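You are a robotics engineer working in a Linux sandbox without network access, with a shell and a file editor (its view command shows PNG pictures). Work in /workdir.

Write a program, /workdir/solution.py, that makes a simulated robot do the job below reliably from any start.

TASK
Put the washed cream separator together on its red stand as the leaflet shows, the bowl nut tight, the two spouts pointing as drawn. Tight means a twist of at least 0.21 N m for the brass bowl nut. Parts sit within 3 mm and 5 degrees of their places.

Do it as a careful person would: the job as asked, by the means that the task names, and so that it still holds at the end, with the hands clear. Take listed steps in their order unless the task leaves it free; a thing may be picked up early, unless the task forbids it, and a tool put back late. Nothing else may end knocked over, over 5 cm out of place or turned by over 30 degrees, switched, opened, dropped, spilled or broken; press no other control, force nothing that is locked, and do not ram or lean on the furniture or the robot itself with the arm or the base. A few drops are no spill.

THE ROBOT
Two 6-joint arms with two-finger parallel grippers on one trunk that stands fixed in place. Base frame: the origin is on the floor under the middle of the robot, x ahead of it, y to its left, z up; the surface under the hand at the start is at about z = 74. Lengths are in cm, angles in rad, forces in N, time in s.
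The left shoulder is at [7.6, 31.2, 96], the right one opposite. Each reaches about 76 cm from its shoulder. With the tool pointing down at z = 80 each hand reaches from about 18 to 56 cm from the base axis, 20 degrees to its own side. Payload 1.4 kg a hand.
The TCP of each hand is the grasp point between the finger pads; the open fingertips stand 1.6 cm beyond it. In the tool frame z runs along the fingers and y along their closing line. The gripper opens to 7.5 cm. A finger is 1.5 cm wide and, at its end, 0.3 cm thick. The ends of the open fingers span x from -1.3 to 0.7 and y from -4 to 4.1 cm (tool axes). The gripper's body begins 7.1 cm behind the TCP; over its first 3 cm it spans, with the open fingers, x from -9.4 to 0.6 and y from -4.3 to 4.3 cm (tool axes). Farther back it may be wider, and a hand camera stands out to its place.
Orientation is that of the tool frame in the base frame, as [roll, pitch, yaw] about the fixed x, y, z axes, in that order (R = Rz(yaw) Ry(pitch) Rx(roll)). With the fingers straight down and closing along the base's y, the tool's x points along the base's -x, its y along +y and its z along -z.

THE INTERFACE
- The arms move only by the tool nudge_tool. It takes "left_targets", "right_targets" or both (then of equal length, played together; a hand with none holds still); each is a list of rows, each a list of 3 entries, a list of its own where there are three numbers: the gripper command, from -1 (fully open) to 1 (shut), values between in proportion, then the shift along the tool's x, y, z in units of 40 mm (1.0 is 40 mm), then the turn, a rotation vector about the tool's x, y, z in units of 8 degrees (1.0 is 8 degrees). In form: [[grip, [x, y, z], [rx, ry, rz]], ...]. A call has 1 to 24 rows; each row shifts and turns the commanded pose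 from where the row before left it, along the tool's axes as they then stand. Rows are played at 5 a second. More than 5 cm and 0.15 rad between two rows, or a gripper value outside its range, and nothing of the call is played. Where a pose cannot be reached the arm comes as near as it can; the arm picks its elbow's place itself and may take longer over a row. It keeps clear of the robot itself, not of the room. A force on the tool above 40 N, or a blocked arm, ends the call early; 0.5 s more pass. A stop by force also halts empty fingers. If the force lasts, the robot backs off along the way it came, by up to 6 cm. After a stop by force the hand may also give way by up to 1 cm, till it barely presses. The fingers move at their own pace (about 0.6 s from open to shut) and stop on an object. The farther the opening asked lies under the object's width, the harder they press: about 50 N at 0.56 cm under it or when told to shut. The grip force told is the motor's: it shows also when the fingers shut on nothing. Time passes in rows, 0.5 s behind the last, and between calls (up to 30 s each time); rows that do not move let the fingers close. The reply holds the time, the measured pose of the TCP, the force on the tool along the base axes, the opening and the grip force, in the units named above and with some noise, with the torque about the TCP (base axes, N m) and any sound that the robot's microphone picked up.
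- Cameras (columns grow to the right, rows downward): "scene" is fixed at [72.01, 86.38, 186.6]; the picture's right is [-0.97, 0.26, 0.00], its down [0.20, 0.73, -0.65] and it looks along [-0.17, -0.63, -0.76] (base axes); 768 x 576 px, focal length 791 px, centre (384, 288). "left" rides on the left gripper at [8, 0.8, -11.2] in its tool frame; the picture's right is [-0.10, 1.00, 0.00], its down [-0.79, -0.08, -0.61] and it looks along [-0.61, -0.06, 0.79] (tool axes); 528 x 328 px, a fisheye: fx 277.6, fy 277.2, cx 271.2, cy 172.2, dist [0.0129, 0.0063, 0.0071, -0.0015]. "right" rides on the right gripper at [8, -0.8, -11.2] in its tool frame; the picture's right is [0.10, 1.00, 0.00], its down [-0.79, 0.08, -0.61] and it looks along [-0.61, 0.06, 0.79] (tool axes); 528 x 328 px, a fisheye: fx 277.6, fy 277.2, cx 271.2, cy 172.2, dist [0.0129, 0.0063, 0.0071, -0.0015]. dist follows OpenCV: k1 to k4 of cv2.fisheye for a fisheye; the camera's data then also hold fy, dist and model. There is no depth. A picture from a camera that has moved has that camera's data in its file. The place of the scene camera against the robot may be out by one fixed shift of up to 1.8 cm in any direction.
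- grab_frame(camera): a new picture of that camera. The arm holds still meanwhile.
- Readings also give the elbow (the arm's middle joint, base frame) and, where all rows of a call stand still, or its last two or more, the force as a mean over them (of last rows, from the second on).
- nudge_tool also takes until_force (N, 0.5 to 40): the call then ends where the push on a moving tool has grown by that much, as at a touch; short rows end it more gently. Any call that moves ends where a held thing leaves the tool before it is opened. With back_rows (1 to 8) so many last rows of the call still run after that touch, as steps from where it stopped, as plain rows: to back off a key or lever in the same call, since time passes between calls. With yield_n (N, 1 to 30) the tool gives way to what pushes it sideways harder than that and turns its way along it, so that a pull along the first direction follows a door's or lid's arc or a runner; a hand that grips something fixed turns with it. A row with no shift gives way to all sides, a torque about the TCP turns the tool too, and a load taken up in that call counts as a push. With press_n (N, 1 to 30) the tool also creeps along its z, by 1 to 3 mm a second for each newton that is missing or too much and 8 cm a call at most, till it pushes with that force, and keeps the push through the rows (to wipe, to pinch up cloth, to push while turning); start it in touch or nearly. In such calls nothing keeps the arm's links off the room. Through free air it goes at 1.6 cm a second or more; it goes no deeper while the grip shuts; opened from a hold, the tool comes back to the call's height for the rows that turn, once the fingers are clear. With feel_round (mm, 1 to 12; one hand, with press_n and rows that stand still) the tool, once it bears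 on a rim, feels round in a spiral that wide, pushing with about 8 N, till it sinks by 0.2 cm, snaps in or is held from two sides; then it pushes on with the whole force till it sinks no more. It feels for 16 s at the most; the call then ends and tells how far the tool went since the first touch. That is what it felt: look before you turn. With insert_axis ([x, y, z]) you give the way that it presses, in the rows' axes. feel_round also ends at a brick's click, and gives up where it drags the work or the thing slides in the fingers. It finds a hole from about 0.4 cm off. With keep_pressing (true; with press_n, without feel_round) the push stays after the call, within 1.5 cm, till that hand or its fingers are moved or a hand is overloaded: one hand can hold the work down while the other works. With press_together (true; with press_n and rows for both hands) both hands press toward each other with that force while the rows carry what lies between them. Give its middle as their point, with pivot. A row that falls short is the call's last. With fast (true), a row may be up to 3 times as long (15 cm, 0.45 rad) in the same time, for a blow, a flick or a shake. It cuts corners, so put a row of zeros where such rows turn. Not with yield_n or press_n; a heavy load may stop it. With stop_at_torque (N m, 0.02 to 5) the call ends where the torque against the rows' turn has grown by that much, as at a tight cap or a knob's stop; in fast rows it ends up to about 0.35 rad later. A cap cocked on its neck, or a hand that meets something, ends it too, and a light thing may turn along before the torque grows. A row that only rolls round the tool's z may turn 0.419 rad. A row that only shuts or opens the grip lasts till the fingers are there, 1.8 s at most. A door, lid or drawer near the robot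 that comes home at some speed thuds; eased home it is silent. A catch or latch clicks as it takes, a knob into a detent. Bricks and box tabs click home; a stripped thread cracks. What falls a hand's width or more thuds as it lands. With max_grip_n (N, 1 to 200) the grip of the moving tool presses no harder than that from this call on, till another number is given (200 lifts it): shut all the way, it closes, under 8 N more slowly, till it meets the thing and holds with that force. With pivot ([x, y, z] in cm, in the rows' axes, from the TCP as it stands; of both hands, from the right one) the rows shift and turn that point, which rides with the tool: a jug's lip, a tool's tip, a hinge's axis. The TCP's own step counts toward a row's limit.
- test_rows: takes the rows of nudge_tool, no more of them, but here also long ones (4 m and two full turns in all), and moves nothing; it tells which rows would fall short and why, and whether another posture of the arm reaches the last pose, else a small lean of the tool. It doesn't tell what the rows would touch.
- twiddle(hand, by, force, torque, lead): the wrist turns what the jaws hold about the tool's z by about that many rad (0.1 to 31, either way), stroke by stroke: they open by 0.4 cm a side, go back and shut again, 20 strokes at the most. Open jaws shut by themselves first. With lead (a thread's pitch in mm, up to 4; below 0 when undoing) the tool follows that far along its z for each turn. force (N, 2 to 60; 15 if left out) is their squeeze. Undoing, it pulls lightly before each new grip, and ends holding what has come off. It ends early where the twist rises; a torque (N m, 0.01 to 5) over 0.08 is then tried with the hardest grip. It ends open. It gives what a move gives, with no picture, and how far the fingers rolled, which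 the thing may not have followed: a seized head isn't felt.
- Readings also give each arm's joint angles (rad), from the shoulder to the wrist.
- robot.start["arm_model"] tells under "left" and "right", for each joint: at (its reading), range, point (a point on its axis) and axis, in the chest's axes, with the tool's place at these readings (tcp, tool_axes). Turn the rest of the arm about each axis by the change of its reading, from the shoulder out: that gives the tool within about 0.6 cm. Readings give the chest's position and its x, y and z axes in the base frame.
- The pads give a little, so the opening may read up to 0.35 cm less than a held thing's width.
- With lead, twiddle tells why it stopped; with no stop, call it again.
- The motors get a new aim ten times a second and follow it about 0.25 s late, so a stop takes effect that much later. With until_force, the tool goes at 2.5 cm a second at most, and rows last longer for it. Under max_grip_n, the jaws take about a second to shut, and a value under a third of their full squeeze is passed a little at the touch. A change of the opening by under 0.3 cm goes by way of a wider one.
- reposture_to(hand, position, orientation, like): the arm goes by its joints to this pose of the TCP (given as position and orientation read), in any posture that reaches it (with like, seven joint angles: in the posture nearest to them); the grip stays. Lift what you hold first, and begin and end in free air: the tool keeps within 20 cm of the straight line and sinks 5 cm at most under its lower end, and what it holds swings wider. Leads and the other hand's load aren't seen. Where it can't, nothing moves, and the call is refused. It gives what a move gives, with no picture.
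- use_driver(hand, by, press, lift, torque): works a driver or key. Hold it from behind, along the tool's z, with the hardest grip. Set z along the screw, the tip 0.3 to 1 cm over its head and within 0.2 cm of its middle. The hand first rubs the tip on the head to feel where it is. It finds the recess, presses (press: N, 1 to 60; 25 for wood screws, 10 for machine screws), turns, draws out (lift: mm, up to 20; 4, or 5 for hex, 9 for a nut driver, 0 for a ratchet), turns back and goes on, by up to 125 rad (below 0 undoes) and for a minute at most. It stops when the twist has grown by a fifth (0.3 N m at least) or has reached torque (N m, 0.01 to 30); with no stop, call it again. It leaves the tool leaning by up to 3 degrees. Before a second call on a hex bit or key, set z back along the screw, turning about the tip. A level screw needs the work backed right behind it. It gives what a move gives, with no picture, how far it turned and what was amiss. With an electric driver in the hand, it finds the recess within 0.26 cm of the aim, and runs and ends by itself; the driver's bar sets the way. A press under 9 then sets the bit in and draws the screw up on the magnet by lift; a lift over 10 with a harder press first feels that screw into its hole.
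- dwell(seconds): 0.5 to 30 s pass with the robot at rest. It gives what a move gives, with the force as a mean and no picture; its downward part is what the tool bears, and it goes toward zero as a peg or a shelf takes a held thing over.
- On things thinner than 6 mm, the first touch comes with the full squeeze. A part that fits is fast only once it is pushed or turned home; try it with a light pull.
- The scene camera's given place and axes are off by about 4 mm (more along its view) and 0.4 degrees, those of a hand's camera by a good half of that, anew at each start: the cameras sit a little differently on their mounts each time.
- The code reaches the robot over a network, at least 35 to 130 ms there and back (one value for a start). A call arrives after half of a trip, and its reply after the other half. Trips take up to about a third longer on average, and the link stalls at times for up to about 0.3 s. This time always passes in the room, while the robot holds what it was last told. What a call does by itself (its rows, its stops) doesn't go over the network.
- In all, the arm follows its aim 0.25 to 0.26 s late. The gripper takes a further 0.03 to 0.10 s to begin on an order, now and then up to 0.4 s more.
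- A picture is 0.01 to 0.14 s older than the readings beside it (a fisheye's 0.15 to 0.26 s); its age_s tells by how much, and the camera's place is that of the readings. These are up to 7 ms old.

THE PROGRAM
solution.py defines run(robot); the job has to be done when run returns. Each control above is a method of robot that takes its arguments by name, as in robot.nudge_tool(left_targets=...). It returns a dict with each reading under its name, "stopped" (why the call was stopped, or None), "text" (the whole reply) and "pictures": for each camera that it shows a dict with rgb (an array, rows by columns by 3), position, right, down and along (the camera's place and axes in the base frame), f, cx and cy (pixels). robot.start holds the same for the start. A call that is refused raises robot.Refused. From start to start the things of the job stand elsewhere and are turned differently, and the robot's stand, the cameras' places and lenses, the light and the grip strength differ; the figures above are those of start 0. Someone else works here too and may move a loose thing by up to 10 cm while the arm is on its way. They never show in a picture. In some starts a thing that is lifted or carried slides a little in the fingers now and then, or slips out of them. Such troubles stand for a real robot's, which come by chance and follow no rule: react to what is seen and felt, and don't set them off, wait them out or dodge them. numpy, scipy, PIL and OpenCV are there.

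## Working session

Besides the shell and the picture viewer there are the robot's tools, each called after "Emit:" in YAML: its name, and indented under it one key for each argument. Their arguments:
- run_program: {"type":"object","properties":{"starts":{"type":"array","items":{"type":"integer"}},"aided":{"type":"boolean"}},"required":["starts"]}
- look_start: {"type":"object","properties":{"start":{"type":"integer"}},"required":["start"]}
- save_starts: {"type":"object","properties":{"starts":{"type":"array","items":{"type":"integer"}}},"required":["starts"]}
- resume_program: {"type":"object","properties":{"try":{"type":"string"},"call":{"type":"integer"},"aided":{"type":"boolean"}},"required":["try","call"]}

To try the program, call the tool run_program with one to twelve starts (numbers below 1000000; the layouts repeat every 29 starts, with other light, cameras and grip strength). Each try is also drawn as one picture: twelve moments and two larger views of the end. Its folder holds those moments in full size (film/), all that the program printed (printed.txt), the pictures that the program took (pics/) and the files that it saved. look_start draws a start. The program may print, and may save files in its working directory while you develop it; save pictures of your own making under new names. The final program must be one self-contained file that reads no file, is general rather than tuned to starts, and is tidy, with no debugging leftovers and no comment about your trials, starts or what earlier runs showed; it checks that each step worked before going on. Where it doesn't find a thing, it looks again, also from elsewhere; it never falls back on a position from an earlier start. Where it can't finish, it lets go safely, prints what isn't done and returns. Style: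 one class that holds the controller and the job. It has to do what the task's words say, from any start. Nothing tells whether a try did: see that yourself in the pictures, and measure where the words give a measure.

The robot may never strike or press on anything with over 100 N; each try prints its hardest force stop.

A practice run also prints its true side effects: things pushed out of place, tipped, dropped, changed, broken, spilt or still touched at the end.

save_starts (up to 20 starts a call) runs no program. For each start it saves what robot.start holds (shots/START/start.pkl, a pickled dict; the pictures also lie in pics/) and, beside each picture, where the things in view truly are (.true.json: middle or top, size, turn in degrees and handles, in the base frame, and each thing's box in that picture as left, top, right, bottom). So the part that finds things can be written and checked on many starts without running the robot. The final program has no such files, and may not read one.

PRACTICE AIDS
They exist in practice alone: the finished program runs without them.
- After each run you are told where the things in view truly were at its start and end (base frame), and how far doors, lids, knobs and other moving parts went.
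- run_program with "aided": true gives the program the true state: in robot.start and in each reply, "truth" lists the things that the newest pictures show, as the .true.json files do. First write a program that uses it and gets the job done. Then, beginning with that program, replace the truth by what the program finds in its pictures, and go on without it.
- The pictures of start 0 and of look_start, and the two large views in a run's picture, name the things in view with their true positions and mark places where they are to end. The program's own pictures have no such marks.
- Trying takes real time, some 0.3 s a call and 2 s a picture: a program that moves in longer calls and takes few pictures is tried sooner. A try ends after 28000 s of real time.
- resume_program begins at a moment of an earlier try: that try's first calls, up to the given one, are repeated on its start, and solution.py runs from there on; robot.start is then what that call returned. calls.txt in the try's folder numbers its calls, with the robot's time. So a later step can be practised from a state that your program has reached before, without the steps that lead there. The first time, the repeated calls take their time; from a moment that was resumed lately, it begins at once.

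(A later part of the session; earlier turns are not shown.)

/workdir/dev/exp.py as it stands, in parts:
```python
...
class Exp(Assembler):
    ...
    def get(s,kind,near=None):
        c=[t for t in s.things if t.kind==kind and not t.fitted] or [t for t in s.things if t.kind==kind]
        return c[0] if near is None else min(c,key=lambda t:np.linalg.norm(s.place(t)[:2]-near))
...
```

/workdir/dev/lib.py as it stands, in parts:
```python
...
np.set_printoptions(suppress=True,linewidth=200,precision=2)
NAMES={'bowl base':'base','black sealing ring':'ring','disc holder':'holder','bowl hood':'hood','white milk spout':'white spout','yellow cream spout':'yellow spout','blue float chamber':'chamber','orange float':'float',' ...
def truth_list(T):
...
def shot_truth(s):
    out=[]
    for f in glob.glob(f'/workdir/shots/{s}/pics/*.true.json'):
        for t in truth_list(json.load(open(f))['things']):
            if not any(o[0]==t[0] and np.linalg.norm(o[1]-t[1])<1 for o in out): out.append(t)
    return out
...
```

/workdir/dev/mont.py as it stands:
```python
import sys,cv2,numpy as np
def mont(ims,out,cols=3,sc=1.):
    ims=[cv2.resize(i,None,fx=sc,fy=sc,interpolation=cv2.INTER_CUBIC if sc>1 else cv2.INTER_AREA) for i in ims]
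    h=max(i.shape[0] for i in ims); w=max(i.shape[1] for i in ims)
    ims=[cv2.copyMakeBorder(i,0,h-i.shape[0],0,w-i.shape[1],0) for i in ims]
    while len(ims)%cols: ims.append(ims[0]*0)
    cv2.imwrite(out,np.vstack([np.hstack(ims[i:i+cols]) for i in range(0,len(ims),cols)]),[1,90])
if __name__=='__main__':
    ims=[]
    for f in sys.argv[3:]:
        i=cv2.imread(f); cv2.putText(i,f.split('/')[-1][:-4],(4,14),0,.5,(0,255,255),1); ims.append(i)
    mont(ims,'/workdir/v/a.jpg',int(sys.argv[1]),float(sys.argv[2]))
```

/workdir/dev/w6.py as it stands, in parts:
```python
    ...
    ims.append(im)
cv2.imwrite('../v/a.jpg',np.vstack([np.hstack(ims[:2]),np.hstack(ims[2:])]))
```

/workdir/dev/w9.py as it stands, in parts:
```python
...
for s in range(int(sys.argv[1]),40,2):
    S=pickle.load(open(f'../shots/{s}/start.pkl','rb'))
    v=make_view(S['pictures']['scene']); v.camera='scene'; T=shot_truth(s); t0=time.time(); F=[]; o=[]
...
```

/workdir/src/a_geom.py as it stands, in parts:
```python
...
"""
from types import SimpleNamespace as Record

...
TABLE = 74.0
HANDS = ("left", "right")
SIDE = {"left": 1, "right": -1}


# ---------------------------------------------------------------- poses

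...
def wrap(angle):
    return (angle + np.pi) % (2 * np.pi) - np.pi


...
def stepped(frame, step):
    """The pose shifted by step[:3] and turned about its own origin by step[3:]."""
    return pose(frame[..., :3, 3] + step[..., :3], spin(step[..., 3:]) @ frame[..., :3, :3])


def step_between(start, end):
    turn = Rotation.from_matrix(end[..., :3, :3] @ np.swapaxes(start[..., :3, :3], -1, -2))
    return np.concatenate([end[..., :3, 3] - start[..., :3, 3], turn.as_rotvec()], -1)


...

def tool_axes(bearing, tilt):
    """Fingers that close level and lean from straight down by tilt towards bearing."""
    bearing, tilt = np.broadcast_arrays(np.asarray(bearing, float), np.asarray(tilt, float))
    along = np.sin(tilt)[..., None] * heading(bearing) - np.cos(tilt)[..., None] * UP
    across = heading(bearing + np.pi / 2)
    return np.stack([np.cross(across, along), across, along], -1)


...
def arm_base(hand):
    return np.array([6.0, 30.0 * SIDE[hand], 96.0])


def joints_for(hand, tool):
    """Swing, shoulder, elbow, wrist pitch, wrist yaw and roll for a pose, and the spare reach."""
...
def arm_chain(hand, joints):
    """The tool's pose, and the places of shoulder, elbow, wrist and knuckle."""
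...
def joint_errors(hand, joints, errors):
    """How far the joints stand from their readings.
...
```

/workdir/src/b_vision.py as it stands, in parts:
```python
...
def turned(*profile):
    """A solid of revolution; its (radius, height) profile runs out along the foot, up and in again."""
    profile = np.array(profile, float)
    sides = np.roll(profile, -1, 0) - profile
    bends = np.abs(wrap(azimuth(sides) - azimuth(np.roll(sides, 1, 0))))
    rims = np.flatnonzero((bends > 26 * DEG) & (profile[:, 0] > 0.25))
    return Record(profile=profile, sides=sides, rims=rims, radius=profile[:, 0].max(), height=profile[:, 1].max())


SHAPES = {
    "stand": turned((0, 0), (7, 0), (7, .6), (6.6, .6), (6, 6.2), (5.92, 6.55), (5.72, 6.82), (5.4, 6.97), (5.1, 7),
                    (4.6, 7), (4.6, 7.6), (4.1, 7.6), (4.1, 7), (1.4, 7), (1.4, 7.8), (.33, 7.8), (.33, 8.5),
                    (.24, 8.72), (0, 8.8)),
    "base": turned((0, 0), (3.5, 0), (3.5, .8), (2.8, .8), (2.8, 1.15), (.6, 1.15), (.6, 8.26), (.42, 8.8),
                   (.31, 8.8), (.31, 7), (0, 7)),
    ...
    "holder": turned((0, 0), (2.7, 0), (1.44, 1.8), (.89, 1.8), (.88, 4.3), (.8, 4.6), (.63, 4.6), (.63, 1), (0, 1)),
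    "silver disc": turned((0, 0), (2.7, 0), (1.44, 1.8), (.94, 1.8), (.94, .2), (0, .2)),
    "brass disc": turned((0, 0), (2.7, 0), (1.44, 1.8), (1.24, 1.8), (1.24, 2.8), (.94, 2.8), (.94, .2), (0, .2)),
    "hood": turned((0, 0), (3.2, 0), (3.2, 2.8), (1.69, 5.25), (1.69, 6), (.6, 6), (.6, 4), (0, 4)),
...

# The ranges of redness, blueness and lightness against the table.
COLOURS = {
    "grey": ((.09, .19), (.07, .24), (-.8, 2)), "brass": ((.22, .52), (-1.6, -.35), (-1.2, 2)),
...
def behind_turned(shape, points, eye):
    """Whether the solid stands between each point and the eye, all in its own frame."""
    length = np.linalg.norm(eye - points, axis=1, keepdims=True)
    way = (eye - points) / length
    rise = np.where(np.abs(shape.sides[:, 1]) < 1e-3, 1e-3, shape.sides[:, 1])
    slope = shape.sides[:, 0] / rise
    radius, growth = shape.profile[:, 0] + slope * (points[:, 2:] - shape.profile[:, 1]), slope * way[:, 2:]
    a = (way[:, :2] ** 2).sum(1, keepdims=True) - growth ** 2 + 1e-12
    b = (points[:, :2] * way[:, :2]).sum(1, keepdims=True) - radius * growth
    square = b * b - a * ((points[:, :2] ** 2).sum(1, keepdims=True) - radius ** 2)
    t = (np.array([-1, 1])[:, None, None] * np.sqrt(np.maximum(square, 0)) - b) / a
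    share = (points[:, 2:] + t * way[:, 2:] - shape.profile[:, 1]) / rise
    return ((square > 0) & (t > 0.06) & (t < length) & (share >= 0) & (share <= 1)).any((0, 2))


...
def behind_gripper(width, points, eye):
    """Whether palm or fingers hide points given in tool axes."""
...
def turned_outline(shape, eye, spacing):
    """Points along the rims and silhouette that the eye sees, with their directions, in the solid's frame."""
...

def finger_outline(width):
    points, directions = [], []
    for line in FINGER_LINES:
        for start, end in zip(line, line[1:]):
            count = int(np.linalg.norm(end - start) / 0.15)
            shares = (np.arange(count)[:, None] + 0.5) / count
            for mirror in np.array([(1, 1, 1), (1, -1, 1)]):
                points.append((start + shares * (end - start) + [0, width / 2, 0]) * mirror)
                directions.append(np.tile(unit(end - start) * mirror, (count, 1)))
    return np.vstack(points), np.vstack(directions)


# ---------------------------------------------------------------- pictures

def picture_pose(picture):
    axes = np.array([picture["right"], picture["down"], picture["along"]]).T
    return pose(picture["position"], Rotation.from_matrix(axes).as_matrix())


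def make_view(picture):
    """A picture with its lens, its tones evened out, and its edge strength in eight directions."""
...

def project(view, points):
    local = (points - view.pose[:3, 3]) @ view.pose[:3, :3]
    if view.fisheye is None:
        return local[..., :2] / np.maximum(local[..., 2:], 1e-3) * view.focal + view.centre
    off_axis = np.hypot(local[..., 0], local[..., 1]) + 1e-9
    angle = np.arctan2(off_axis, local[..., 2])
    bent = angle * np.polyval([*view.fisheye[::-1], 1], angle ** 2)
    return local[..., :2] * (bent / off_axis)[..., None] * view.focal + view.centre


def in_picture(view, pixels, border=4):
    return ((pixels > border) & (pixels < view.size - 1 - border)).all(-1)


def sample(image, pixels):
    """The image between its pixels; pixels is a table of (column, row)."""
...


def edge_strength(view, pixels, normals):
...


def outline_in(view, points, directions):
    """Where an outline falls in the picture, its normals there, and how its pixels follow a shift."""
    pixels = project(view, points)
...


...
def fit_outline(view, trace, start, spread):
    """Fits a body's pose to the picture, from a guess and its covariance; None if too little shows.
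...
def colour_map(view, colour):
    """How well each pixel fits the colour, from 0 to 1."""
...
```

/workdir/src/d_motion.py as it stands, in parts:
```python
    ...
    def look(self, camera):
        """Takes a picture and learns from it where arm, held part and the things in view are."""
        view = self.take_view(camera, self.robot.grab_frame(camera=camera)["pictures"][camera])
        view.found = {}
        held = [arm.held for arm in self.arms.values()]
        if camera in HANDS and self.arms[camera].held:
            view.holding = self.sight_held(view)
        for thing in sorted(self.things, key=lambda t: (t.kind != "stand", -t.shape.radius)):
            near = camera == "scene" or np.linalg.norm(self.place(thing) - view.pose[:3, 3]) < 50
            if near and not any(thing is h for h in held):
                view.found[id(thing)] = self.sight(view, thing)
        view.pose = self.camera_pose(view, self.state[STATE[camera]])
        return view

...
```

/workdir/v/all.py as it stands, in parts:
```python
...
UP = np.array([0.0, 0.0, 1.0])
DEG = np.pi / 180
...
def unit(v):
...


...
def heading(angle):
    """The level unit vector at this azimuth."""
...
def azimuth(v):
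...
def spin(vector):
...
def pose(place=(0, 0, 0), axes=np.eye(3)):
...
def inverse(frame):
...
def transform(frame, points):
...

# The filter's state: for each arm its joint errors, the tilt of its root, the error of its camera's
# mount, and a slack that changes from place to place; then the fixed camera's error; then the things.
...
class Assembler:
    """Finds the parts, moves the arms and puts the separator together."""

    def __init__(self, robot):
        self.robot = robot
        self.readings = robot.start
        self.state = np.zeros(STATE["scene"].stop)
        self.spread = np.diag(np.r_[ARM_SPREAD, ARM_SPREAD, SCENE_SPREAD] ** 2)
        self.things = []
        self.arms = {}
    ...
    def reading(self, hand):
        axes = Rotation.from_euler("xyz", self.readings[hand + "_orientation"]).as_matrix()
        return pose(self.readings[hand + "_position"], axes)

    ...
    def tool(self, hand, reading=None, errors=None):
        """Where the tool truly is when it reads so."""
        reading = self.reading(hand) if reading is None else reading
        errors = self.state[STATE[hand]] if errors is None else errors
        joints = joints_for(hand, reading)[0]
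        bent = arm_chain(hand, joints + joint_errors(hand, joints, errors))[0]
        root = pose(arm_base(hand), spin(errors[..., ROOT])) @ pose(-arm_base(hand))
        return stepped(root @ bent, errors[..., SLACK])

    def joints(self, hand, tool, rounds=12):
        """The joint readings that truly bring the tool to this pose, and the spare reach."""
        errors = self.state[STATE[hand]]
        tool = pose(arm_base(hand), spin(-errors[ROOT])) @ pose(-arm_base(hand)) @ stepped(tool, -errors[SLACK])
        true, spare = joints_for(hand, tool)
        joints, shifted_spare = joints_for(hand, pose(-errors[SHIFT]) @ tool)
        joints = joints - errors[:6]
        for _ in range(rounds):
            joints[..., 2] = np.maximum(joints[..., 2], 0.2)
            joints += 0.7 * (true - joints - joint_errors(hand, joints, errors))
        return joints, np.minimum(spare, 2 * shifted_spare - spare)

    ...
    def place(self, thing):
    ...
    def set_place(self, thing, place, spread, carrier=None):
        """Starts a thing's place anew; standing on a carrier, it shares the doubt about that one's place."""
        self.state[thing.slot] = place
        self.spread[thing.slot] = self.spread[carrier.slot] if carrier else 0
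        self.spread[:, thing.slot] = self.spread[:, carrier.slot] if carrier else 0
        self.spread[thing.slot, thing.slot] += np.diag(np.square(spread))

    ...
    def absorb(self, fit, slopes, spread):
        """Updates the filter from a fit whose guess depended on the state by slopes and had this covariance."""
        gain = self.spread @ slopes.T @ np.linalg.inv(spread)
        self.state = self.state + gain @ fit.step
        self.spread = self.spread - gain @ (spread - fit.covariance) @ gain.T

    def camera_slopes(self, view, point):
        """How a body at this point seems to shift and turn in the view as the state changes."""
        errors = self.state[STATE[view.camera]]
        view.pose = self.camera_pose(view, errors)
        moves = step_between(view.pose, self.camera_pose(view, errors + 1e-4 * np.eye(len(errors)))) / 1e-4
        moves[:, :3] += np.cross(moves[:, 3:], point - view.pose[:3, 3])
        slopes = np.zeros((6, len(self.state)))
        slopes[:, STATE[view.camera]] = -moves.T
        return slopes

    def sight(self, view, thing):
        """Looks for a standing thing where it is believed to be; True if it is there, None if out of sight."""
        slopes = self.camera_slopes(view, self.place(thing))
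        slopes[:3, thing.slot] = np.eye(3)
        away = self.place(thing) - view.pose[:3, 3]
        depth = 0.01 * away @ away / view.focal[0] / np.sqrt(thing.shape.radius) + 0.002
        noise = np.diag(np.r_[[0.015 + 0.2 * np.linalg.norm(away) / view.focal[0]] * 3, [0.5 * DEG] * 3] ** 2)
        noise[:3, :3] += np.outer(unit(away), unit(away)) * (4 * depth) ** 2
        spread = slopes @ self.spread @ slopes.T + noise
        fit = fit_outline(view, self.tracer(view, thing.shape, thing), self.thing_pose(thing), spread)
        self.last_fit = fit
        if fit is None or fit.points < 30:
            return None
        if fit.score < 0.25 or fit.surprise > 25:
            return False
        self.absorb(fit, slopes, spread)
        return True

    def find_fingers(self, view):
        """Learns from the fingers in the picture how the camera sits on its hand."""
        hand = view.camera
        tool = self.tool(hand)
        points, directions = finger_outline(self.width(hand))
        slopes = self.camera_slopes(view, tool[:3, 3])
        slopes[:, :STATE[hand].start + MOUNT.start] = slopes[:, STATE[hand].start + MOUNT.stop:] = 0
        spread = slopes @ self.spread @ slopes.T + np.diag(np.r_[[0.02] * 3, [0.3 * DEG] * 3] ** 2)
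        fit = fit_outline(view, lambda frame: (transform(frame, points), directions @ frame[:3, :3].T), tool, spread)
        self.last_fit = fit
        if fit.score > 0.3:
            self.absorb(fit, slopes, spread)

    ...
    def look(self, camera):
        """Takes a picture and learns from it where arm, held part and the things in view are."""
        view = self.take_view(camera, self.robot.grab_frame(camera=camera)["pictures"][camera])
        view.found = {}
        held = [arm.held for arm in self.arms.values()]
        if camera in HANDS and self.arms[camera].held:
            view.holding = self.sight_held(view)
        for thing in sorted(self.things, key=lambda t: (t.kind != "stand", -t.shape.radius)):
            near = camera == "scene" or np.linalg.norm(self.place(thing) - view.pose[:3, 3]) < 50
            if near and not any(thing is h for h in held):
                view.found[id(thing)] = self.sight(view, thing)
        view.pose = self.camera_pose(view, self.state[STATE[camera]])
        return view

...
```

```bash
cd /workdir/dev; cat >> lib.py <<'E'
def replay_views(run,every=1):
    L=pickle.load(open(glob.glob(f'/workdir/runs/{run}*/log.pkl')[0],'rb'))
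    for i,(n,k,r,snap) in enumerate(L):
        if n=='grab_frame' and snap:
            A=Assembler.__new__(Assembler); A.__dict__.update(pickle.loads(snap))
            for t in A.things: t.shape=SHAPES.get(t.kind,t.shape)
            class R:
                grab_frame=staticmethod(lambda camera,r=r:r)
            A.robot=R; yield i,A,k['camera'],r
def bright(im,g=.6): return (255*(im[...,::-1]/255.)**g).astype(np.uint8)
E
cat > x1.py <<'E'
from lib import *
ims=[];pp=[]
for run,idx in (('011',(4,8,11,13,20,30,48)),('014',(4,11,21,65,140))):
  for i,A,cam,r in replay_views(run):
    if not any(abs(i-j)<=1 for j in idx): continue
    v=A.look(cam); st=[t for t in A.things if t.kind=='stand'][0]
    a,z=np.meshgrid(np.arange(0,360,.4)*DEG,np.arange(6.5,-1.2,-.06)); R=np.where(z>.6,6.6-(z-.6)*.6/5.6,6.6+.6-z); P=R[...,None]*heading(a)+np.maximum(z,.6)[...,None]*UP+A.place(st)
    im=sample(bright(v.rgb),project(v,P)).copy()
    for d in range(0,360,30): cv2.line(im,(int(d/.4),0),(int(d/.4),8),(0,255,255))
    cv2.putText(im,f'{run} {i} az{azimuth(v.pose[:3,3]-A.place(st))/DEG%360:.0f}',(5,60),0,.5,(0,255,255)); ims.append(im)
    for t in A.things:
        if 'spout' in t.kind and v.found.get(id(t)):
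            x,z=np.meshgrid(np.arange(-7,13,.06),np.arange(8,-2,-.06)); P=x[...,None]*heading(np.array(t.yaw))+z[...,None]*UP+A.place(t)
            side=abs(np.sin(azimuth(v.pose[:3,3]-A.place(t))-t.yaw))
            if side>.6:
                im=sample(bright(v.rgb),project(v,P)).copy()
                for xx in range(6,13):
                    for zz in range(0,8): cv2.circle(im,(int((xx+7)/.06),int((8-zz)/.06)),1,(0,0,255),-1)
                pp.append((t.kind,np.linalg.norm(v.pose[:3,3]-A.place(t)),im))
pp=[p[2] for k in ('white spout','yellow spout') for p in sorted([q for q in pp if q[0]==k],key=lambda q:q[1])[:3]]
L=np.vstack(ims[:8]); Rr=np.vstack(pp); Rr=np.pad(Rr,((0,max(0,len(L)-len(Rr))),(0,0),(0,0)))[:len(L)]
cv2.imwrite('../v/a.jpg',np.hstack([L,Rr]))
E
python x1.py
```

```text
(no output)
```

View /workdir/v/a.jpg

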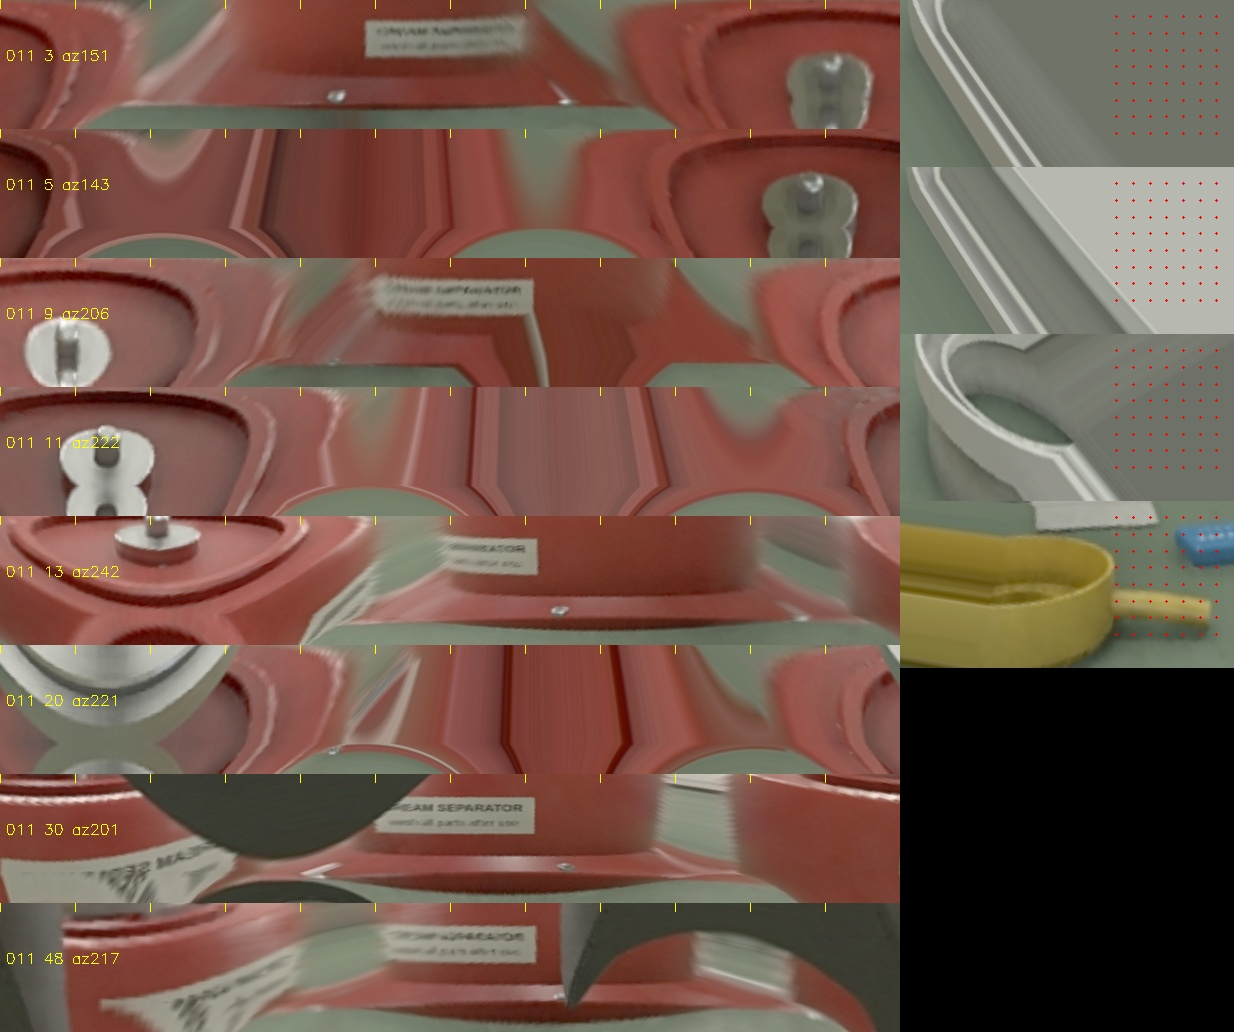

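```bash
cd /workdir/dev; cat > x2.py <<'E'
from lib import *
D={'white spout':[],'yellow spout':[]}
for s in range(40):
    S=pickle.load(open(f'../shots/{s}/start.pkl','rb')); v=make_view(S['pictures']['scene']); v.camera='scene'
    for k,p,a in shot_truth(s):
        if k in D:
            def tr(fr):
                eye=transform(inverse(fr),v.pose[:3,3])[0]; P,Dn=turned_outline(SHAPES[k],eye,.4); return transform(fr,P),Dn@fr[:3,:3].T
            if not in_picture(v,project(v,p)): continue
            f=fit_outline(v,tr,pose(p,spin(a*UP)),np.diag(np.r_[1.2,1.2,1.2,.008,.008,.008]**2))
            if f and f.score>.4: D[k].append((v,f.pose))
for k,L in D.items():
    res=[]
    z00=5.5 if k[0]=='w' else 1.7
    for z0 in z00+np.arange(-.8,.81,.1):
      for dz in np.arange(-1.2,.1,.15):
        for r in (.55,.62,.69,.76,.83):
            sc=[]
            for v,T in L:
                eye=transform(inverse(T),v.pose[:3,3])[0]; t=np.linspace(.15,.95,10)[:,None]; ax=np.array([5.8,0,z0])+t*np.array([5.7,0,dz]); d=unit(np.array([5.7,0,dz])); n=unit(np.cross(d,eye-ax))
                P=transform(T,np.vstack([ax+r*n,ax-r*n])); px,nm,_=outline_in(v,P,np.tile(T[:3,:3]@d,(20,1))); sc.append(edge_strength(v,px,nm).mean())
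            res.append((np.mean(sc),z0,z0+dz,r))
    print(k,len(L),np.array(sorted(res)[::-1][:5]))
    ims=[]
    for v,T in L[:12]:
        c=project(v,transform(T,np.array([5,0,3.]))[0]); ims.append(cv2.resize(cv2.getRectSubPix(bright(v.rgb),(90,90),tuple(c)),None,fx=2.6,fy=2.6,interpolation=cv2.INTER_CUBIC))
    D[k]=np.vstack([np.hstack(ims[:6]),np.hstack(ims[6:12])])
cv2.imwrite('../v/a.jpg',np.vstack(list(D.values())))
E
python x2.py
```

```text
white spout 40 [[0.88 5.8  4.9  0.76]
 [0.87 5.8  5.05 0.76]
 [0.87 5.9  5.   0.76]
 [0.87 5.7  5.1  0.76]
 [0.87 5.9  4.85 0.76]]
yellow spout 20 [[0.69 1.9  1.75 0.62]
 [0.69 1.8  1.65 0.69]
 [0.69 1.9  1.75 0.69]
 [0.69 2.   1.7  0.69]
 [0.69 2.   1.7  0.62]]
```

View /workdir/v/a.jpg

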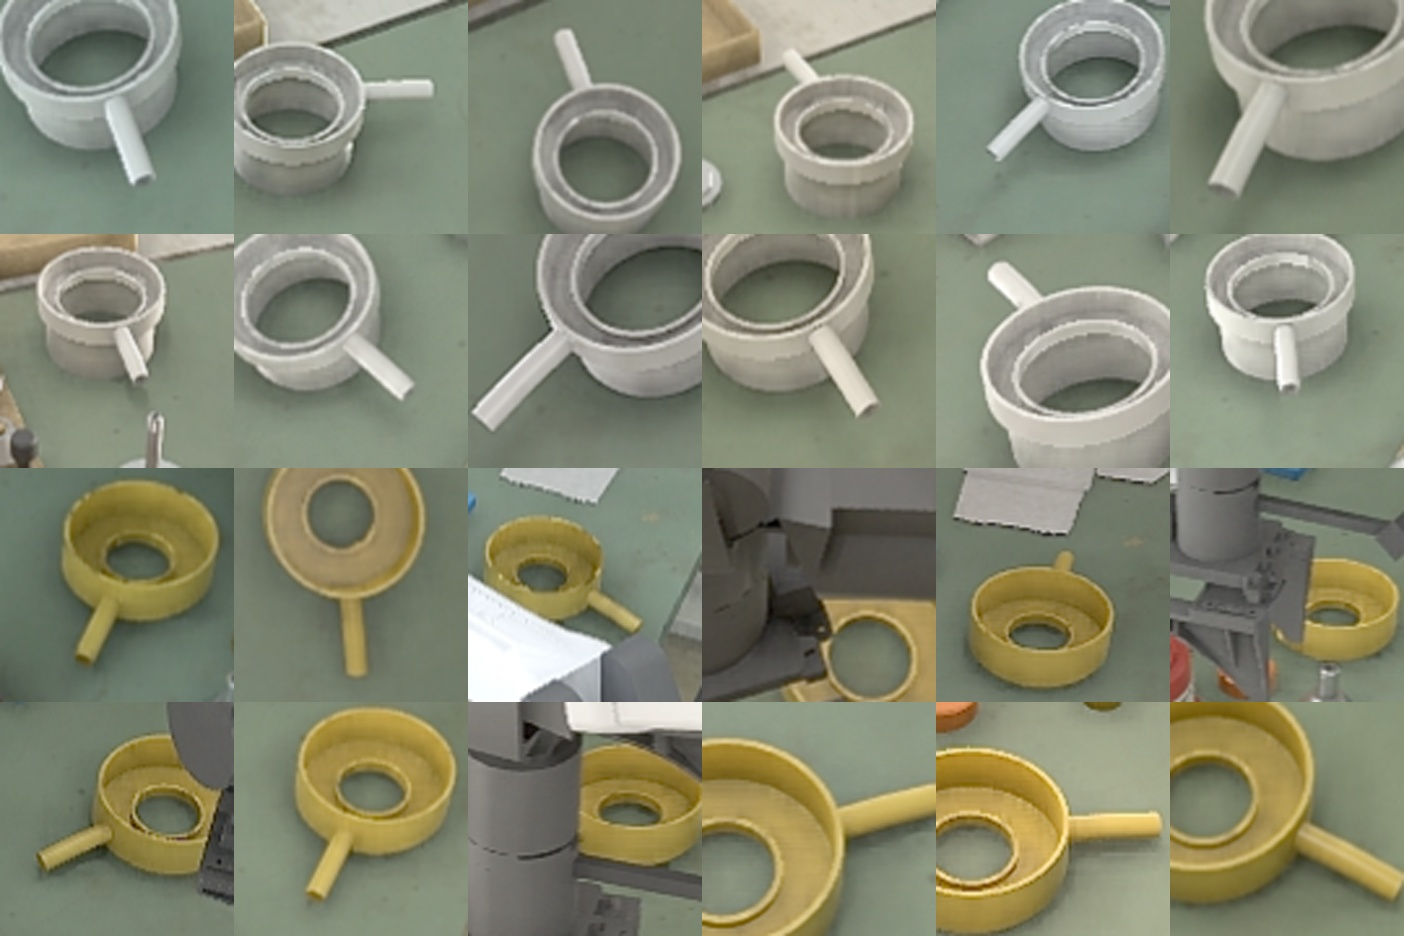

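```bash
cd /workdir; cp -r src /tmp/src_old; python - <<'E'
s=open('src/a_geom.py').read()
s=s.replace('''def tool_axes(bearing, tilt):''','''def turned_about(frame, centre, angle):
    """The pose turned about the vertical through centre."""
    return pose(centre, spin(np.multiply.outer(angle, UP))) @ pose(-centre) @ frame


def level_gap(a, b):
    return np.linalg.norm((a - b)[..., :2], axis=-1)


def line(start, end):
    """Closely spaced poses along the straight way between two poses."""
    return stepped(start, np.linspace(0, 1, 25)[:, None] * step_between(start, end))


def bearing_of(tool):
    return azimuth(tool[..., :3, 1]) - np.pi / 2


def tool_axes(bearing, tilt):''')
s+='''

# The finger's cross-sections as (z, x of its back, thickness), and the hand behind it as spheres.
FINGER_SECTIONS = ((1.45, -.5, .3), (.7, -1.2, .4), (-.2, -2, .55), (-1.2, -3, .8), (-2.3, -4, 1.1),
                   (-3.3, -5.1, 1.5), (-4.4, -6.7, 2), (-6, -9.6, 2.7))
PALM_SPHERES = ([(x, y, -7.5, 1.6) for x in (-8, -5.6, -3.2, -.8) for y in (-3, 0, 3)]
                + [(-4.4, 0, z, 3.2) for z in (-10.5, -13.5, -16.6)] + [(-8, 0, -9.6, 1.9)]
                + [(x, 0, -11.6, 1.1) for x in (0, 2, 4, 6)])
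PLATFORM = np.array([(-8, -43.5, 60), (17.8, 43.5, 87.5)])


def arm_spheres(hand, tool, opening):
    """Centres and radii of spheres that fill fingers, hand, camera, wrist and arm, and which are fingers."""
    fingers = [(x, side * (opening + thick) / 2, z, thick / 2) for z, back, thick in FINGER_SECTIONS for side in (-1, 1)
               for x in np.linspace(0.55 - thick / 2, back + thick / 2, round((0.55 - back) / max(thick, 0.8)) + 1)]
    spheres = np.array(fingers + PALM_SPHERES + [(8, 0.8 * SIDE[hand], -11.6, 1.7)])
    joints = joints_for(hand, tool)[0]
    shoulder, elbow, wrist, knuckle = np.moveaxis(arm_chain(hand, joints)[1], -2, 0)
    motor = knuckle - 6.3 * np.cross(heading(joints[..., 0] + np.pi / 2), unit(knuckle - wrist))
    links = ([motor] + [wrist + share * (elbow - wrist) for share in np.linspace(0, 1, 6)]
             + [elbow + share * (shoulder - elbow) for share in np.linspace(0.2, 0.8, 4)])
    centres = np.concatenate([transform(tool, spheres[:, :3]), np.stack(links, -2)], -2)
    radii = np.r_[spheres[:, 3], [4.5] * len(links)]
    return centres, radii, np.arange(len(radii)) < len(fingers)


def sweep(hand, start, end):
    """Closely spaced poses along the way between two poses that follows the arm's swing."""
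    base, ends = arm_base(hand), np.array([start, end])
    swings = azimuth(ends[:, :3, 3] - base)
    bearings = swings + wrap(bearing_of(ends) - swings)
    shares = np.linspace(0, 1, 25)
    places = transform(pose(axes=spin(-swings[:, None] * UP)), (ends[:, :3, 3] - base)[:, None])[:, 0]
    path = line(*pose(places, spin(-bearings[:, None] * UP) @ ends[:, :3, :3]))
    swung, turned = (spin(np.interp(shares, (0, 1), angles)[:, None] * UP) for angles in (swings, bearings))
    return pose(base + (swung @ path[:, :3, 3:])[..., 0], turned @ path[:, :3, :3])
'''
open('src/a_geom.py','w').write(s)

s=open('src/b_vision.py').read()
s=s.replace('''    return Record(profile=profile, sides=sides, rims=rims, radius=profile[:, 0].max(), height=profile[:, 1].max())
''','''    filled = np.zeros((int(20 * profile[:, 1].max()) + 320, int(20 * profile[:, 0].max()) + 160), np.uint8)
    cv2.fillPoly(filled, [np.int32(np.round(20 * profile + [0, 160]))], 1)
    gaps = (cv2.distanceTransform(1 - filled, cv2.DIST_L2, 0) - cv2.distanceTransform(filled, cv2.DIST_L2, 0)) / 20
    return Record(profile=profile, sides=sides, rims=rims, radius=profile[:, 0].max(), height=profile[:, 1].max(),
                  gaps=gaps)


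def gap_to(shape, points):
    """How far points in a solid's frame are from it, up to 8 cm."""
    column = np.minimum(20 * np.hypot(points[..., 0], points[..., 1]) + 0.5, shape.gaps.shape[1] - 1)
    return shape.gaps[np.clip(20 * points[..., 2] + 160.5, 0, len(shape.gaps) - 1).astype(int), column.astype(int)]
''')
s=s.replace('''
# The ranges of redness''','''
# What some parts lie on when they are laid out: a peg of the drying board, its socket, or two rails.
PEG = turned((0, 0), (4.6, 0), (4.6, 1.3), (1.1, 1.3), (1.1, 4.3), (.7, 4.3), (.7, 5.2), (0, 5.2))
RESTS = {"silver disc": PEG, "brass disc": PEG,
         "plug": turned((0, 0), (4.6, 0), (4.6, 1.3), (1.05, 1.3), (1.05, 4.1), (0, 4.1)),
         "ring": turned((0, 0), (4.5, 0), (4.5, 1.1), (0, 1.1))}

# A spout's pipe: points along its axis, and its radius.
PIPES = {"white spout": (np.linspace((6.4, 0, 5.7), (11.2, 0, 5.05), 12), 0.75),
         "yellow spout": (np.linspace((6.4, 0, 1.95), (11.2, 0, 1.6), 12), 0.68)}

# The ranges of redness''')
s=s.replace('''def finger_outline(width):''','''def mark_outline(kind, eyes):
    """The mark that shows which way a thing faces: the stand's label or a spout's pipe, both along its x.

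    For each eye, gives its outline with directions, points on it and points beside it, in the thing's frame.
    """
    if kind == "stand":
        def on_side(angles, heights):
            return (6.75 - 0.107 * heights)[:, None] * heading(angles * DEG) + heights[:, None] * UP
        ends, heights = np.repeat([-1.0, 1.0], 12), np.tile(np.linspace(3.3, 5, 12), 2)
        mark = [on_side(33.5 * ends, heights), np.tile(UP, (24, 1)), on_side(ends * np.tile([31, 29, 15], 8), heights),
                on_side(ends * np.tile([36, 38, 42], 8), heights)]
        return np.broadcast_to(np.array(mark)[:, None], (4, len(eyes), 24, 3))
    axis, radius = PIPES[kind]
    axis, along = np.vstack([axis, axis]), unit(axis[-1] - axis[0])
    aside = radius * unit(np.cross(along, eyes[:, None] - axis)) * np.repeat([-1, 1], 12)[:, None]
    return np.array([axis + aside, along + 0 * aside, axis + 0.5 * aside, axis + 1.6 * aside])


def finger_outline(width):''')
open('src/b_vision.py','w').write(s)
E
cat > src/c_filter.py <<'E'


# ---------------------------------------------------------------- the parts and how they go together

def grip(width, opening, floor, band, force, wall=0.0, slant=0.0):
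    """A way to hold a part: across its middle, or by its wall at the given radius.

    The fingertips end floor above the part's foot, and the pads bear band above them.
    """
    return Record(width=width, opening=opening, floor=floor, band=band, force=force, wall=wall, slant=slant)


GRIPS = {
    "base": (grip(1.2, 4, 2.2, 1.4, 30), grip(1.2, 4, 5.6, 1.4, 30)),
    "ring": (grip(6.6, 7.5, -.05, .35, 12),),
    "holder": (grip(1.78, 4.5, 2.1, 1.1, 20),),
    "silver disc": (grip(5.35, 7, -.5, .6, 12),),
    "brass disc": (grip(5.35, 7, -.5, .6, 12),),
    "hood": (grip(6.4, 7.5, .8, 1, 25), grip(3.38, 5.5, 5.2, .45, 25)),
    "nut": (grip(2.9, 4.4, .25, .6, 20),),
    "white spout": (grip(.32, 1.5, 5.1, .9, 200, wall=5.64),),
    "yellow spout": (grip(.32, 2, 1.9, 1.2, 200, wall=5.64),),
    "chamber": (grip(.32, 2, 1.7, 1.1, 200, wall=5.64),),
    "float": (grip(5.2, 6.6, .85, .65, 15),),
    "tank": (grip(.25, 2.2, 6.2, 1.3, 200, wall=8.25, slant=10.5 * DEG),),
    "plug": (grip(2.16, 4, 7.7, 1, 25),),
}


def fitting(kind, onto, gates, seat, drop=0.0, turn=None):
    """One step of the leaflet. Heights are those of the part's foot over the table.

    At each gate the part begins to pass something; it is let go drop above its seat.
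    turn is the direction of its pipe, counted from that of the stand's label.
    """
    return Record(kind=kind, onto=onto, gates=gates, seat=seat, drop=drop, turn=turn)


LEAFLET = (
    fitting("base", "stand", (8.8,), 7.8),
    fitting("ring", "base", (16.6, 9.0), 8.6, drop=0.2),
    fitting("holder", "base", (16.6, 14.8), 9.0),
    *(fitting("silver disc", "base", (16.6, 14.8, 11.9), 9.0 + 0.385 * n, drop=0.5) for n in range(1, 7)),
    fitting("brass disc", "base", (16.6, 14.8), 11.7, drop=0.5),
    fitting("hood", "base", (16.6, 11.8), 9.1),
    fitting("nut", "base", (16.6,), 16.15),
    fitting("white spout", "stand", (16.6, 7.6), 7.0, turn=-90 * DEG),
    fitting("yellow spout", "white spout", (16.6, 13.6), 12.95, turn=90 * DEG),
    fitting("chamber", "yellow spout", (17.0,), 16.3),
    fitting("float", "chamber", (19.9, 17.9), 17.3),
    fitting("tank", "chamber", (19.9,), 19.3),
    fitting("plug", "tank", (27.8, 21.3), 19.8),
)
NEEDED = Counter(["stand"] + [step.kind for step in LEAFLET])
TILTS = np.r_[0:45:5, 45:78:2.5] * DEG
BEARINGS = np.arange(36) * 10 * DEG


def grip_poses(way, short=0.0):
    """The tool in a part's frame for each tilt (and side of a wall), stopping short of its middle by so much."""
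    depth = np.maximum((way.band - 0.5 * np.sin(TILTS)) / (np.cos(TILTS) + 0.45 * np.sin(TILTS)), 0.15)
    pad = np.stack([-0.45 * depth, 0 * depth, 1.6 - depth], -1)
    rise = depth * np.cos(TILTS) + (0.5 + 0.45 * depth) * np.sin(TILTS)
    aside = np.sqrt(max(way.wall ** 2 - short ** 2, 0))
    return np.concatenate([pose([-short, side * aside, way.floor] + rise[:, None] * UP,
                                spin([-side * way.slant, 0, 0]) @ tool_axes(0, TILTS)) @ pose(-pad)
                           for side in ((-1, 1) if way.wall else (0,))])


# ---------------------------------------------------------------- the robot and its job

# The filter's state: for each arm its joint errors, the tilt of its root, the error of its camera's
# mount, and a slack that changes from place to place; then the fixed camera's error; then the things.
ARM_SPREAD = np.r_[[1.0 * DEG] * 3, [3 * DEG] * 3, 0, .003, .003, .012, .012, 0, [2.0] * 3, [.4 * DEG] * 3,
                   [.25] * 3, [.3 * DEG] * 3, [.08] * 3, [.13 * DEG] * 3]
SHIFT, ROOT, MOUNT, SLACK = slice(12, 15), slice(15, 18), slice(18, 24), slice(24, 30)
STATE = {"left": slice(0, 30), "right": slice(30, 60), "scene": slice(60, 66)}
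SCENE_SPREAD = np.r_[[1.0] * 3, [.45 * DEG] * 3]


class Assembler:
    """Finds the parts, moves the arms and puts the separator together."""

    def __init__(self, robot):
        self.robot = robot
        self.readings = robot.start
        self.state = np.zeros(STATE["scene"].stop)
        self.spread = np.diag(np.r_[ARM_SPREAD, ARM_SPREAD, SCENE_SPREAD] ** 2)
        self.things = []
        self.rests = []
        self.bare_table = np.zeros(len(SPOTS), bool)
        self.arms = {}
        for hand in HANDS:
            reading = self.reading(hand)
            mount = inverse(reading) @ picture_pose(robot.start["pictures"][hand])
            self.arms[hand] = Record(aim=reading, lead=np.zeros(6), grip=-1.0, mount=mount, looked_from=reading,
                                     held=None, hold=None, way=None)
            # However the joints are off, the fingertips lie close to where they are read.
            nudged = self.tool(hand, errors=1e-4 * np.eye(len(ARM_SPREAD)))
            slopes = np.zeros((3, len(self.state)))
            slopes[:, STATE[hand]] = step_between(reading, nudged)[:, :3].T / 1e-4
            doubt = slopes @ self.spread @ slopes.T + 0.7 ** 2 * np.eye(3)
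            self.spread -= self.spread @ slopes.T @ np.linalg.solve(doubt, slopes @ self.spread)

    # ------------------------------------------------------------ where things are

    def reading(self, hand):
        axes = Rotation.from_euler("xyz", self.readings[hand + "_orientation"]).as_matrix()
        return pose(self.readings[hand + "_position"], axes)

    def width(self, hand):
        return self.readings[hand + "_width"]

    def tool(self, hand, reading=None, errors=None):
        """Where the tool truly is when it reads so."""
        reading = self.reading(hand) if reading is None else reading
        errors = self.state[STATE[hand]] if errors is None else errors
        joints = joints_for(hand, reading)[0]
        bent = arm_chain(hand, joints + joint_errors(hand, joints, errors))[0]
        root = pose(arm_base(hand), spin(errors[..., ROOT])) @ pose(-arm_base(hand))
        return stepped(root @ bent, errors[..., SLACK])

    def joints(self, hand, tool, rounds=12):
        """The joint readings that truly bring the tool to this pose, and the spare reach."""
        errors = self.state[STATE[hand]]
        tool = pose(arm_base(hand), spin(-errors[ROOT])) @ pose(-arm_base(hand)) @ stepped(tool, -errors[SLACK])
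        true, spare = joints_for(hand, tool)
        joints, shifted_spare = joints_for(hand, pose(-errors[SHIFT]) @ tool)
        joints = joints - errors[:6]
        for _ in range(rounds):
            joints[..., 2] = np.maximum(joints[..., 2], 0.2)
            joints += 0.7 * (true - joints - joint_errors(hand, joints, errors))
        return joints, np.minimum(spare, 2 * shifted_spare - spare)

    def camera_pose(self, view, errors=None):
        errors = self.state[STATE[view.camera]] if errors is None else errors
        if view.camera == "scene":
            return stepped(view.given, errors)
        mount = self.arms[view.camera].mount
        return self.tool(view.camera, view.given @ inverse(mount), errors) @ stepped(mount, errors[..., MOUNT])

    def named(self, kind):
        return [thing for thing in self.things if thing.kind == kind]

    def standing(self):
        return [thing for thing in self.things if not any(thing is arm.held for arm in self.arms.values())]

    def place(self, thing):
        return self.state[thing.slot]

    def thing_pose(self, thing):
        """The pose of a thing's foot; its x runs toward its label or pipe."""
        for hand, arm in self.arms.items():
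            if arm.held is thing:
                return self.tool(hand) @ arm.hold
        return pose(self.place(thing), spin(thing.yaw * UP))

    def add_thing(self, kind, place, spread):
        size = len(self.state)
        thing = Record(kind=kind, slot=slice(size, size + 3), shape=SHAPES[kind], yaw=0.0, yaw_doubt=np.pi,
                       fitted=False, resting=kind in RESTS and place[2] > TABLE + 1)
        self.state, self.spread = np.pad(self.state, (0, 3)), np.pad(self.spread, (0, 3))
        self.things.append(thing)
        self.set_place(thing, place, spread)
        return thing

    def forget(self, thing):
        self.things = [other for other in self.things if other is not thing]

    def set_place(self, thing, place, spread, carrier=None):
        """Starts a thing's place anew; standing on a carrier, it shares the doubt about that one's place."""
        self.state[thing.slot] = place
        self.spread[thing.slot] = self.spread[carrier.slot] if carrier else 0
        self.spread[:, thing.slot] = self.spread[:, carrier.slot] if carrier else 0
        self.spread[thing.slot, thing.slot] += np.diag(np.square(spread))

    def all_rests(self):
        """The shapes and places of the pegs and rails, whether their parts are still on them or not."""
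        return self.rests + [(RESTS[t.kind], np.r_[self.place(t)[:2], TABLE]) for t in self.things if t.resting]

    # ------------------------------------------------------------ learning from pictures

    def behind_arms(self, view, points):
        """Which points are out of the picture, or behind an arm."""
        eye = view.pose[:3, 3]
        hidden = ~in_picture(view, project(view, points))
        lengths = np.linalg.norm(points - eye, axis=1, keepdims=True)
        for hand, (tool, width) in view.hands.items():
            if hand == view.camera:
                to_tool = inverse(tool)
                hidden |= behind_gripper(width, transform(to_tool, points), transform(to_tool, eye)[0])
            else:
                centres, radii = view.spheres[hand]
                along = (points - eye) / lengths @ (centres - eye).T
                aside = ((centres - eye) ** 2).sum(1) - along ** 2
                hidden |= ((aside < (radii + 0.3) ** 2) & (along > 0) & (along < lengths)).any(1)
        return hidden

    def hidden(self, view, points, but):
        """Which points are out of sight, not counting what this thing hides."""
        eye = view.pose[:3, 3]
        hidden, rays = self.behind_arms(view, points), unit(points - eye)
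        for other in self.things:
            if other is not but:
                frame = self.thing_pose(other)
                middle = transform(frame, other.shape.height / 2 * UP)[0] - eye
                size = np.hypot(other.shape.radius, other.shape.height / 2)
                near = ~hidden & (middle @ middle - (rays @ middle) ** 2 < size ** 2)
                if near.any():
                    back = inverse(frame)
                    hidden[near] = behind_turned(other.shape, transform(back, points[near]), transform(back, eye)[0])
        return hidden

    def tracer(self, view, thing):
        """A function that gives the visible outline of this thing at a pose."""
        def trace(frame):
            eye = transform(inverse(frame), view.pose[:3, 3])[0]
            points, directions = turned_outline(thing.shape, eye, 3 * np.linalg.norm(eye) / view.focal[0])
            points, directions = transform(frame, points), directions @ frame[:3, :3].T
            seen = ~self.hidden(view, points, thing) & ((points[:, 2] > TABLE + 4.2) | (thing.kind != "plug"))
            return points[seen], directions[seen]
        return trace

    def absorb(self, view, fit, slopes, spread):
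        """Updates the filter from a fit whose guess depended on the state by slopes and had this covariance."""
        gain = self.spread @ slopes.T @ np.linalg.inv(spread)
        self.state = self.state + gain @ fit.step
        self.spread = self.spread - gain @ (spread - fit.covariance) @ gain.T
        self.locate(view)

    def locate(self, view):
        """Sets where the camera and the arms were when the picture was taken."""
        view.pose = self.camera_pose(view)
        view.hands = {hand: (self.tool(hand, reading), width) for hand, (reading, width) in view.readings.items()}
        view.spheres = {hand: arm_spheres(hand, *view.hands[hand])[:2] for hand in HANDS}

    def camera_slopes(self, view, point):
        """How a body at this point seems to shift and turn in the view as the state changes."""
        errors = self.state[STATE[view.camera]]
        moves = step_between(view.pose, self.camera_pose(view, errors + 1e-4 * np.eye(len(errors)))) / 1e-4
        moves[:, :3] += np.cross(moves[:, 3:], point - view.pose[:3, 3])
        slopes = np.zeros((6, len(self.state)))
        slopes[:, STATE[view.camera]] = -moves.T
        return slopes

    def sight(self, view, thing, least=0.28):
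        """Looks for a standing thing where it is believed to be; True if it is there, None if out of sight."""
        slopes = self.camera_slopes(view, self.place(thing))
        slopes[:3, thing.slot] = np.eye(3)
        away = self.place(thing) - view.pose[:3, 3]
        depth = 0.01 * away @ away / view.focal[0] / np.sqrt(thing.shape.radius) + 0.002
        noise = np.diag(np.r_[[0.015 + 0.2 * np.linalg.norm(away) / view.focal[0]] * 3, [0.5 * DEG] * 3] ** 2)
        noise[:3, :3] += np.outer(unit(away), unit(away)) * (4 * depth) ** 2
        spread = slopes @ self.spread @ slopes.T + noise
        fit = fit_outline(view, self.tracer(view, thing), self.thing_pose(thing), spread)
        view.fits[thing.slot.start] = fit
        if fit is None or fit.points < 30:
            return None
        if fit.score < least or fit.surprise > 25:
            return False
        self.absorb(view, fit, slopes, spread)
        return True

    def sight_mark(self, view, thing):
        """Measures which way a thing's label or pipe points; True if it shows."""
        frame, eye = self.thing_pose(thing), view.pose[:3, 3]

        def marks(frames):
            mark = mark_outline(thing.kind, transform(inverse(frames), eye)[:, 0])
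            points, _, on, beside = transform(frames, mark)
            own = behind_turned(thing.shape, mark[0].reshape(-1, 3), np.repeat(transform(inverse(frames), eye)[:, 0], 24, 0))
            seen = ~(own | self.hidden(view, points.reshape(-1, 3), thing)).reshape(len(frames), -1)
            return points, mark[1] @ np.swapaxes(frames[:, :3, :3], 1, 2), on, beside, seen

        def trace(frame):
            points, directions, _, _, seen = marks(frame[None])
            return points[seen], directions[seen]

        span = min(np.pi, 4 * thing.yaw_doubt + 4 * DEG)
        frames = frame @ pose(axes=spin(np.arange(-span, span, 1.5 * DEG)[:, None] * UP))
        points, directions, on, beside, seen = marks(frames)
        pixels, normals, _ = outline_in(view, points.reshape(-1, 3), directions.reshape(-1, 3))
        colours = colour_map(view, "brass" if thing.kind == "yellow spout" else "white")
        merits = (edge_strength(view, pixels, normals).reshape(seen.shape)
                  + 0.6 * (sample(colours, project(view, on)) - sample(colours, project(view, beside))))
        merits = (merits * seen).mean(1)
        if merits.max() < 0.55:
            return False
        spread = np.diag(np.r_[[0.03] * 3, 0.4 * DEG, 0.4 * DEG, 3 * DEG] ** 2)
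        fit = fit_outline(view, trace, frames[merits.argmax()], spread)
        if fit is None or fit.score < 0.35:
            return False
        turn, doubt = wrap(azimuth(fit.pose[:3, 0]) - azimuth(frame[:3, 0])), fit.covariance[5, 5] + (0.6 * DEG) ** 2
        gain = thing.yaw_doubt ** 2 / (thing.yaw_doubt ** 2 + doubt)
        thing.yaw, thing.yaw_doubt = thing.yaw + gain * turn, np.sqrt(gain * doubt)
        for arm in self.arms.values():
            if arm.held is thing:
                arm.hold = arm.hold @ pose(axes=spin(gain * turn * UP))
        return True

    def sight_held(self, view):
        """Measures how the held part lies in the fingers, even if it has slid; True if it is seen there."""
        arm, tool = self.arms[view.camera], self.tool(view.camera)
        trace = self.tracer(view, arm.held)

        def fit_from(start, slide):
            lever = np.eye(6)
            lever[:3, 3:] = np.cross(np.eye(3), start[:3, 3] - tool[:3, 3]).T
            lever = lever @ np.kron(np.eye(2), tool[:3, :3])
            loose = np.r_[slide, 0.12, slide, 2 * DEG, 4 * DEG, 2 * DEG]
            return fit_outline(view, trace, start, lever @ np.diag(loose ** 2) @ lever.T)

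        best = fit_from(tool @ arm.hold, 0.2)
        if best is None or best.score < 0.5:
            for swing in np.array([0, -8, 8, -16, 16, -26, 26, -38, 38]) * DEG:
                fit = fit_from(tool @ pose(axes=spin([0, swing, 0])) @ arm.hold, 0.5)
                if fit is not None and fit.points > 40 and (best is None or fit.score > best.score + 0.06):
                    best = fit
        view.fits[arm.held.slot.start] = best
        if best is None or best.score < 0.25:
            return False
        arm.hold = inverse(tool) @ best.pose
        return True

    def find_fingers(self, view):
        """Learns from the fingers in the picture how the camera sits on its hand."""
        hand = view.camera
        tool = self.tool(hand)
        points, directions = finger_outline(self.width(hand))
        slopes = self.camera_slopes(view, tool[:3, 3])
        slopes[:, :STATE[hand].start + MOUNT.start] = slopes[:, STATE[hand].start + MOUNT.stop:] = 0
        spread = slopes @ self.spread @ slopes.T + np.diag(np.r_[[0.02] * 3, [0.3 * DEG] * 3] ** 2)
        fit = fit_outline(view, lambda frame: (transform(frame, points), directions @ frame[:3, :3].T), tool, spread)
        if fit.score > 0.3:
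            self.absorb(view, fit, slopes, spread)

    def take_view(self, camera):
        """Takes a picture; an arm's slack is the less known the farther it has moved."""
        view = make_view(self.robot.grab_frame(camera=camera)["pictures"][camera])
        view.camera, view.fits, view.found = camera, {}, {}
        view.readings = {hand: (self.reading(hand), self.width(hand)) for hand in HANDS}
        if camera in HANDS:
            arm = self.arms[camera]
            moved = step_between(arm.looked_from, self.reading(camera))
            arm.looked_from = self.reading(camera)
            kept = np.exp(-np.linalg.norm(moved[:3]) / 25 - np.linalg.norm(moved[3:]) - 0.02)
            slack = np.arange(len(self.state))[STATE[camera]][SLACK]
            self.state[slack] *= kept
            self.spread[slack] *= kept
            self.spread[:, slack] *= kept
            self.spread[slack, slack] += (1 - kept ** 2) * ARM_SPREAD[SLACK] ** 2
        self.locate(view)
        return view

    def look(self, camera):
        """Takes a picture and learns from it where arm, held part and the things in view are."""
        view = self.take_view(camera)
        held = self.arms[camera].held if camera in HANDS else None
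        if held:
            view.found[held.slot.start] = self.sight_held(view)
        for thing in sorted(self.standing(), key=lambda t: (t.kind != "stand", -t.shape.radius)):
            if np.linalg.norm(self.place(thing) - view.pose[:3, 3]) < view.focal[0] / 4.5:
                view.found[thing.slot.start] = self.sight(view, thing)
        for thing in self.things:
            if thing.kind in ("stand", *PIPES) and thing.yaw_doubt > 0.4 * DEG and seen(view, thing):
                self.sight_mark(view, thing)
        return view
E
python - <<'E'
s=open('/workdir/src/a_geom.py').read()
s=s.replace("from types import","from collections import Counter\nfrom types import")
s=s.replace('SIDE = {"left": 1, "right": -1}\n','SIDE = {"left": 1, "right": -1}\nOTHER = {"left": "right", "right": "left"}\nSPOTS = np.mgrid[20:80, -80:60, TABLE:TABLE + 1].reshape(3, -1).T\n')
open('/workdir/src/a_geom.py','w').write(s)
s=open('/workdir/src/b_vision.py').read()
s=s.replace('''def project(view, points):''','''def seen(view, thing):
    """True if the view showed the thing, False if it was missing there, None if it was out of sight."""
    return view.found.get(thing.slot.start)


def project(view, points):''')
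s=s.replace("    length = np.linalg.norm(eye - points, axis=1, keepdims=True)\n","    length = np.linalg.norm(eye - points, axis=1, keepdims=True)\n")
open('/workdir/src/b_vision.py','w').write(s)
E
rm src/d_motion.py
```

```text
(no output)
```

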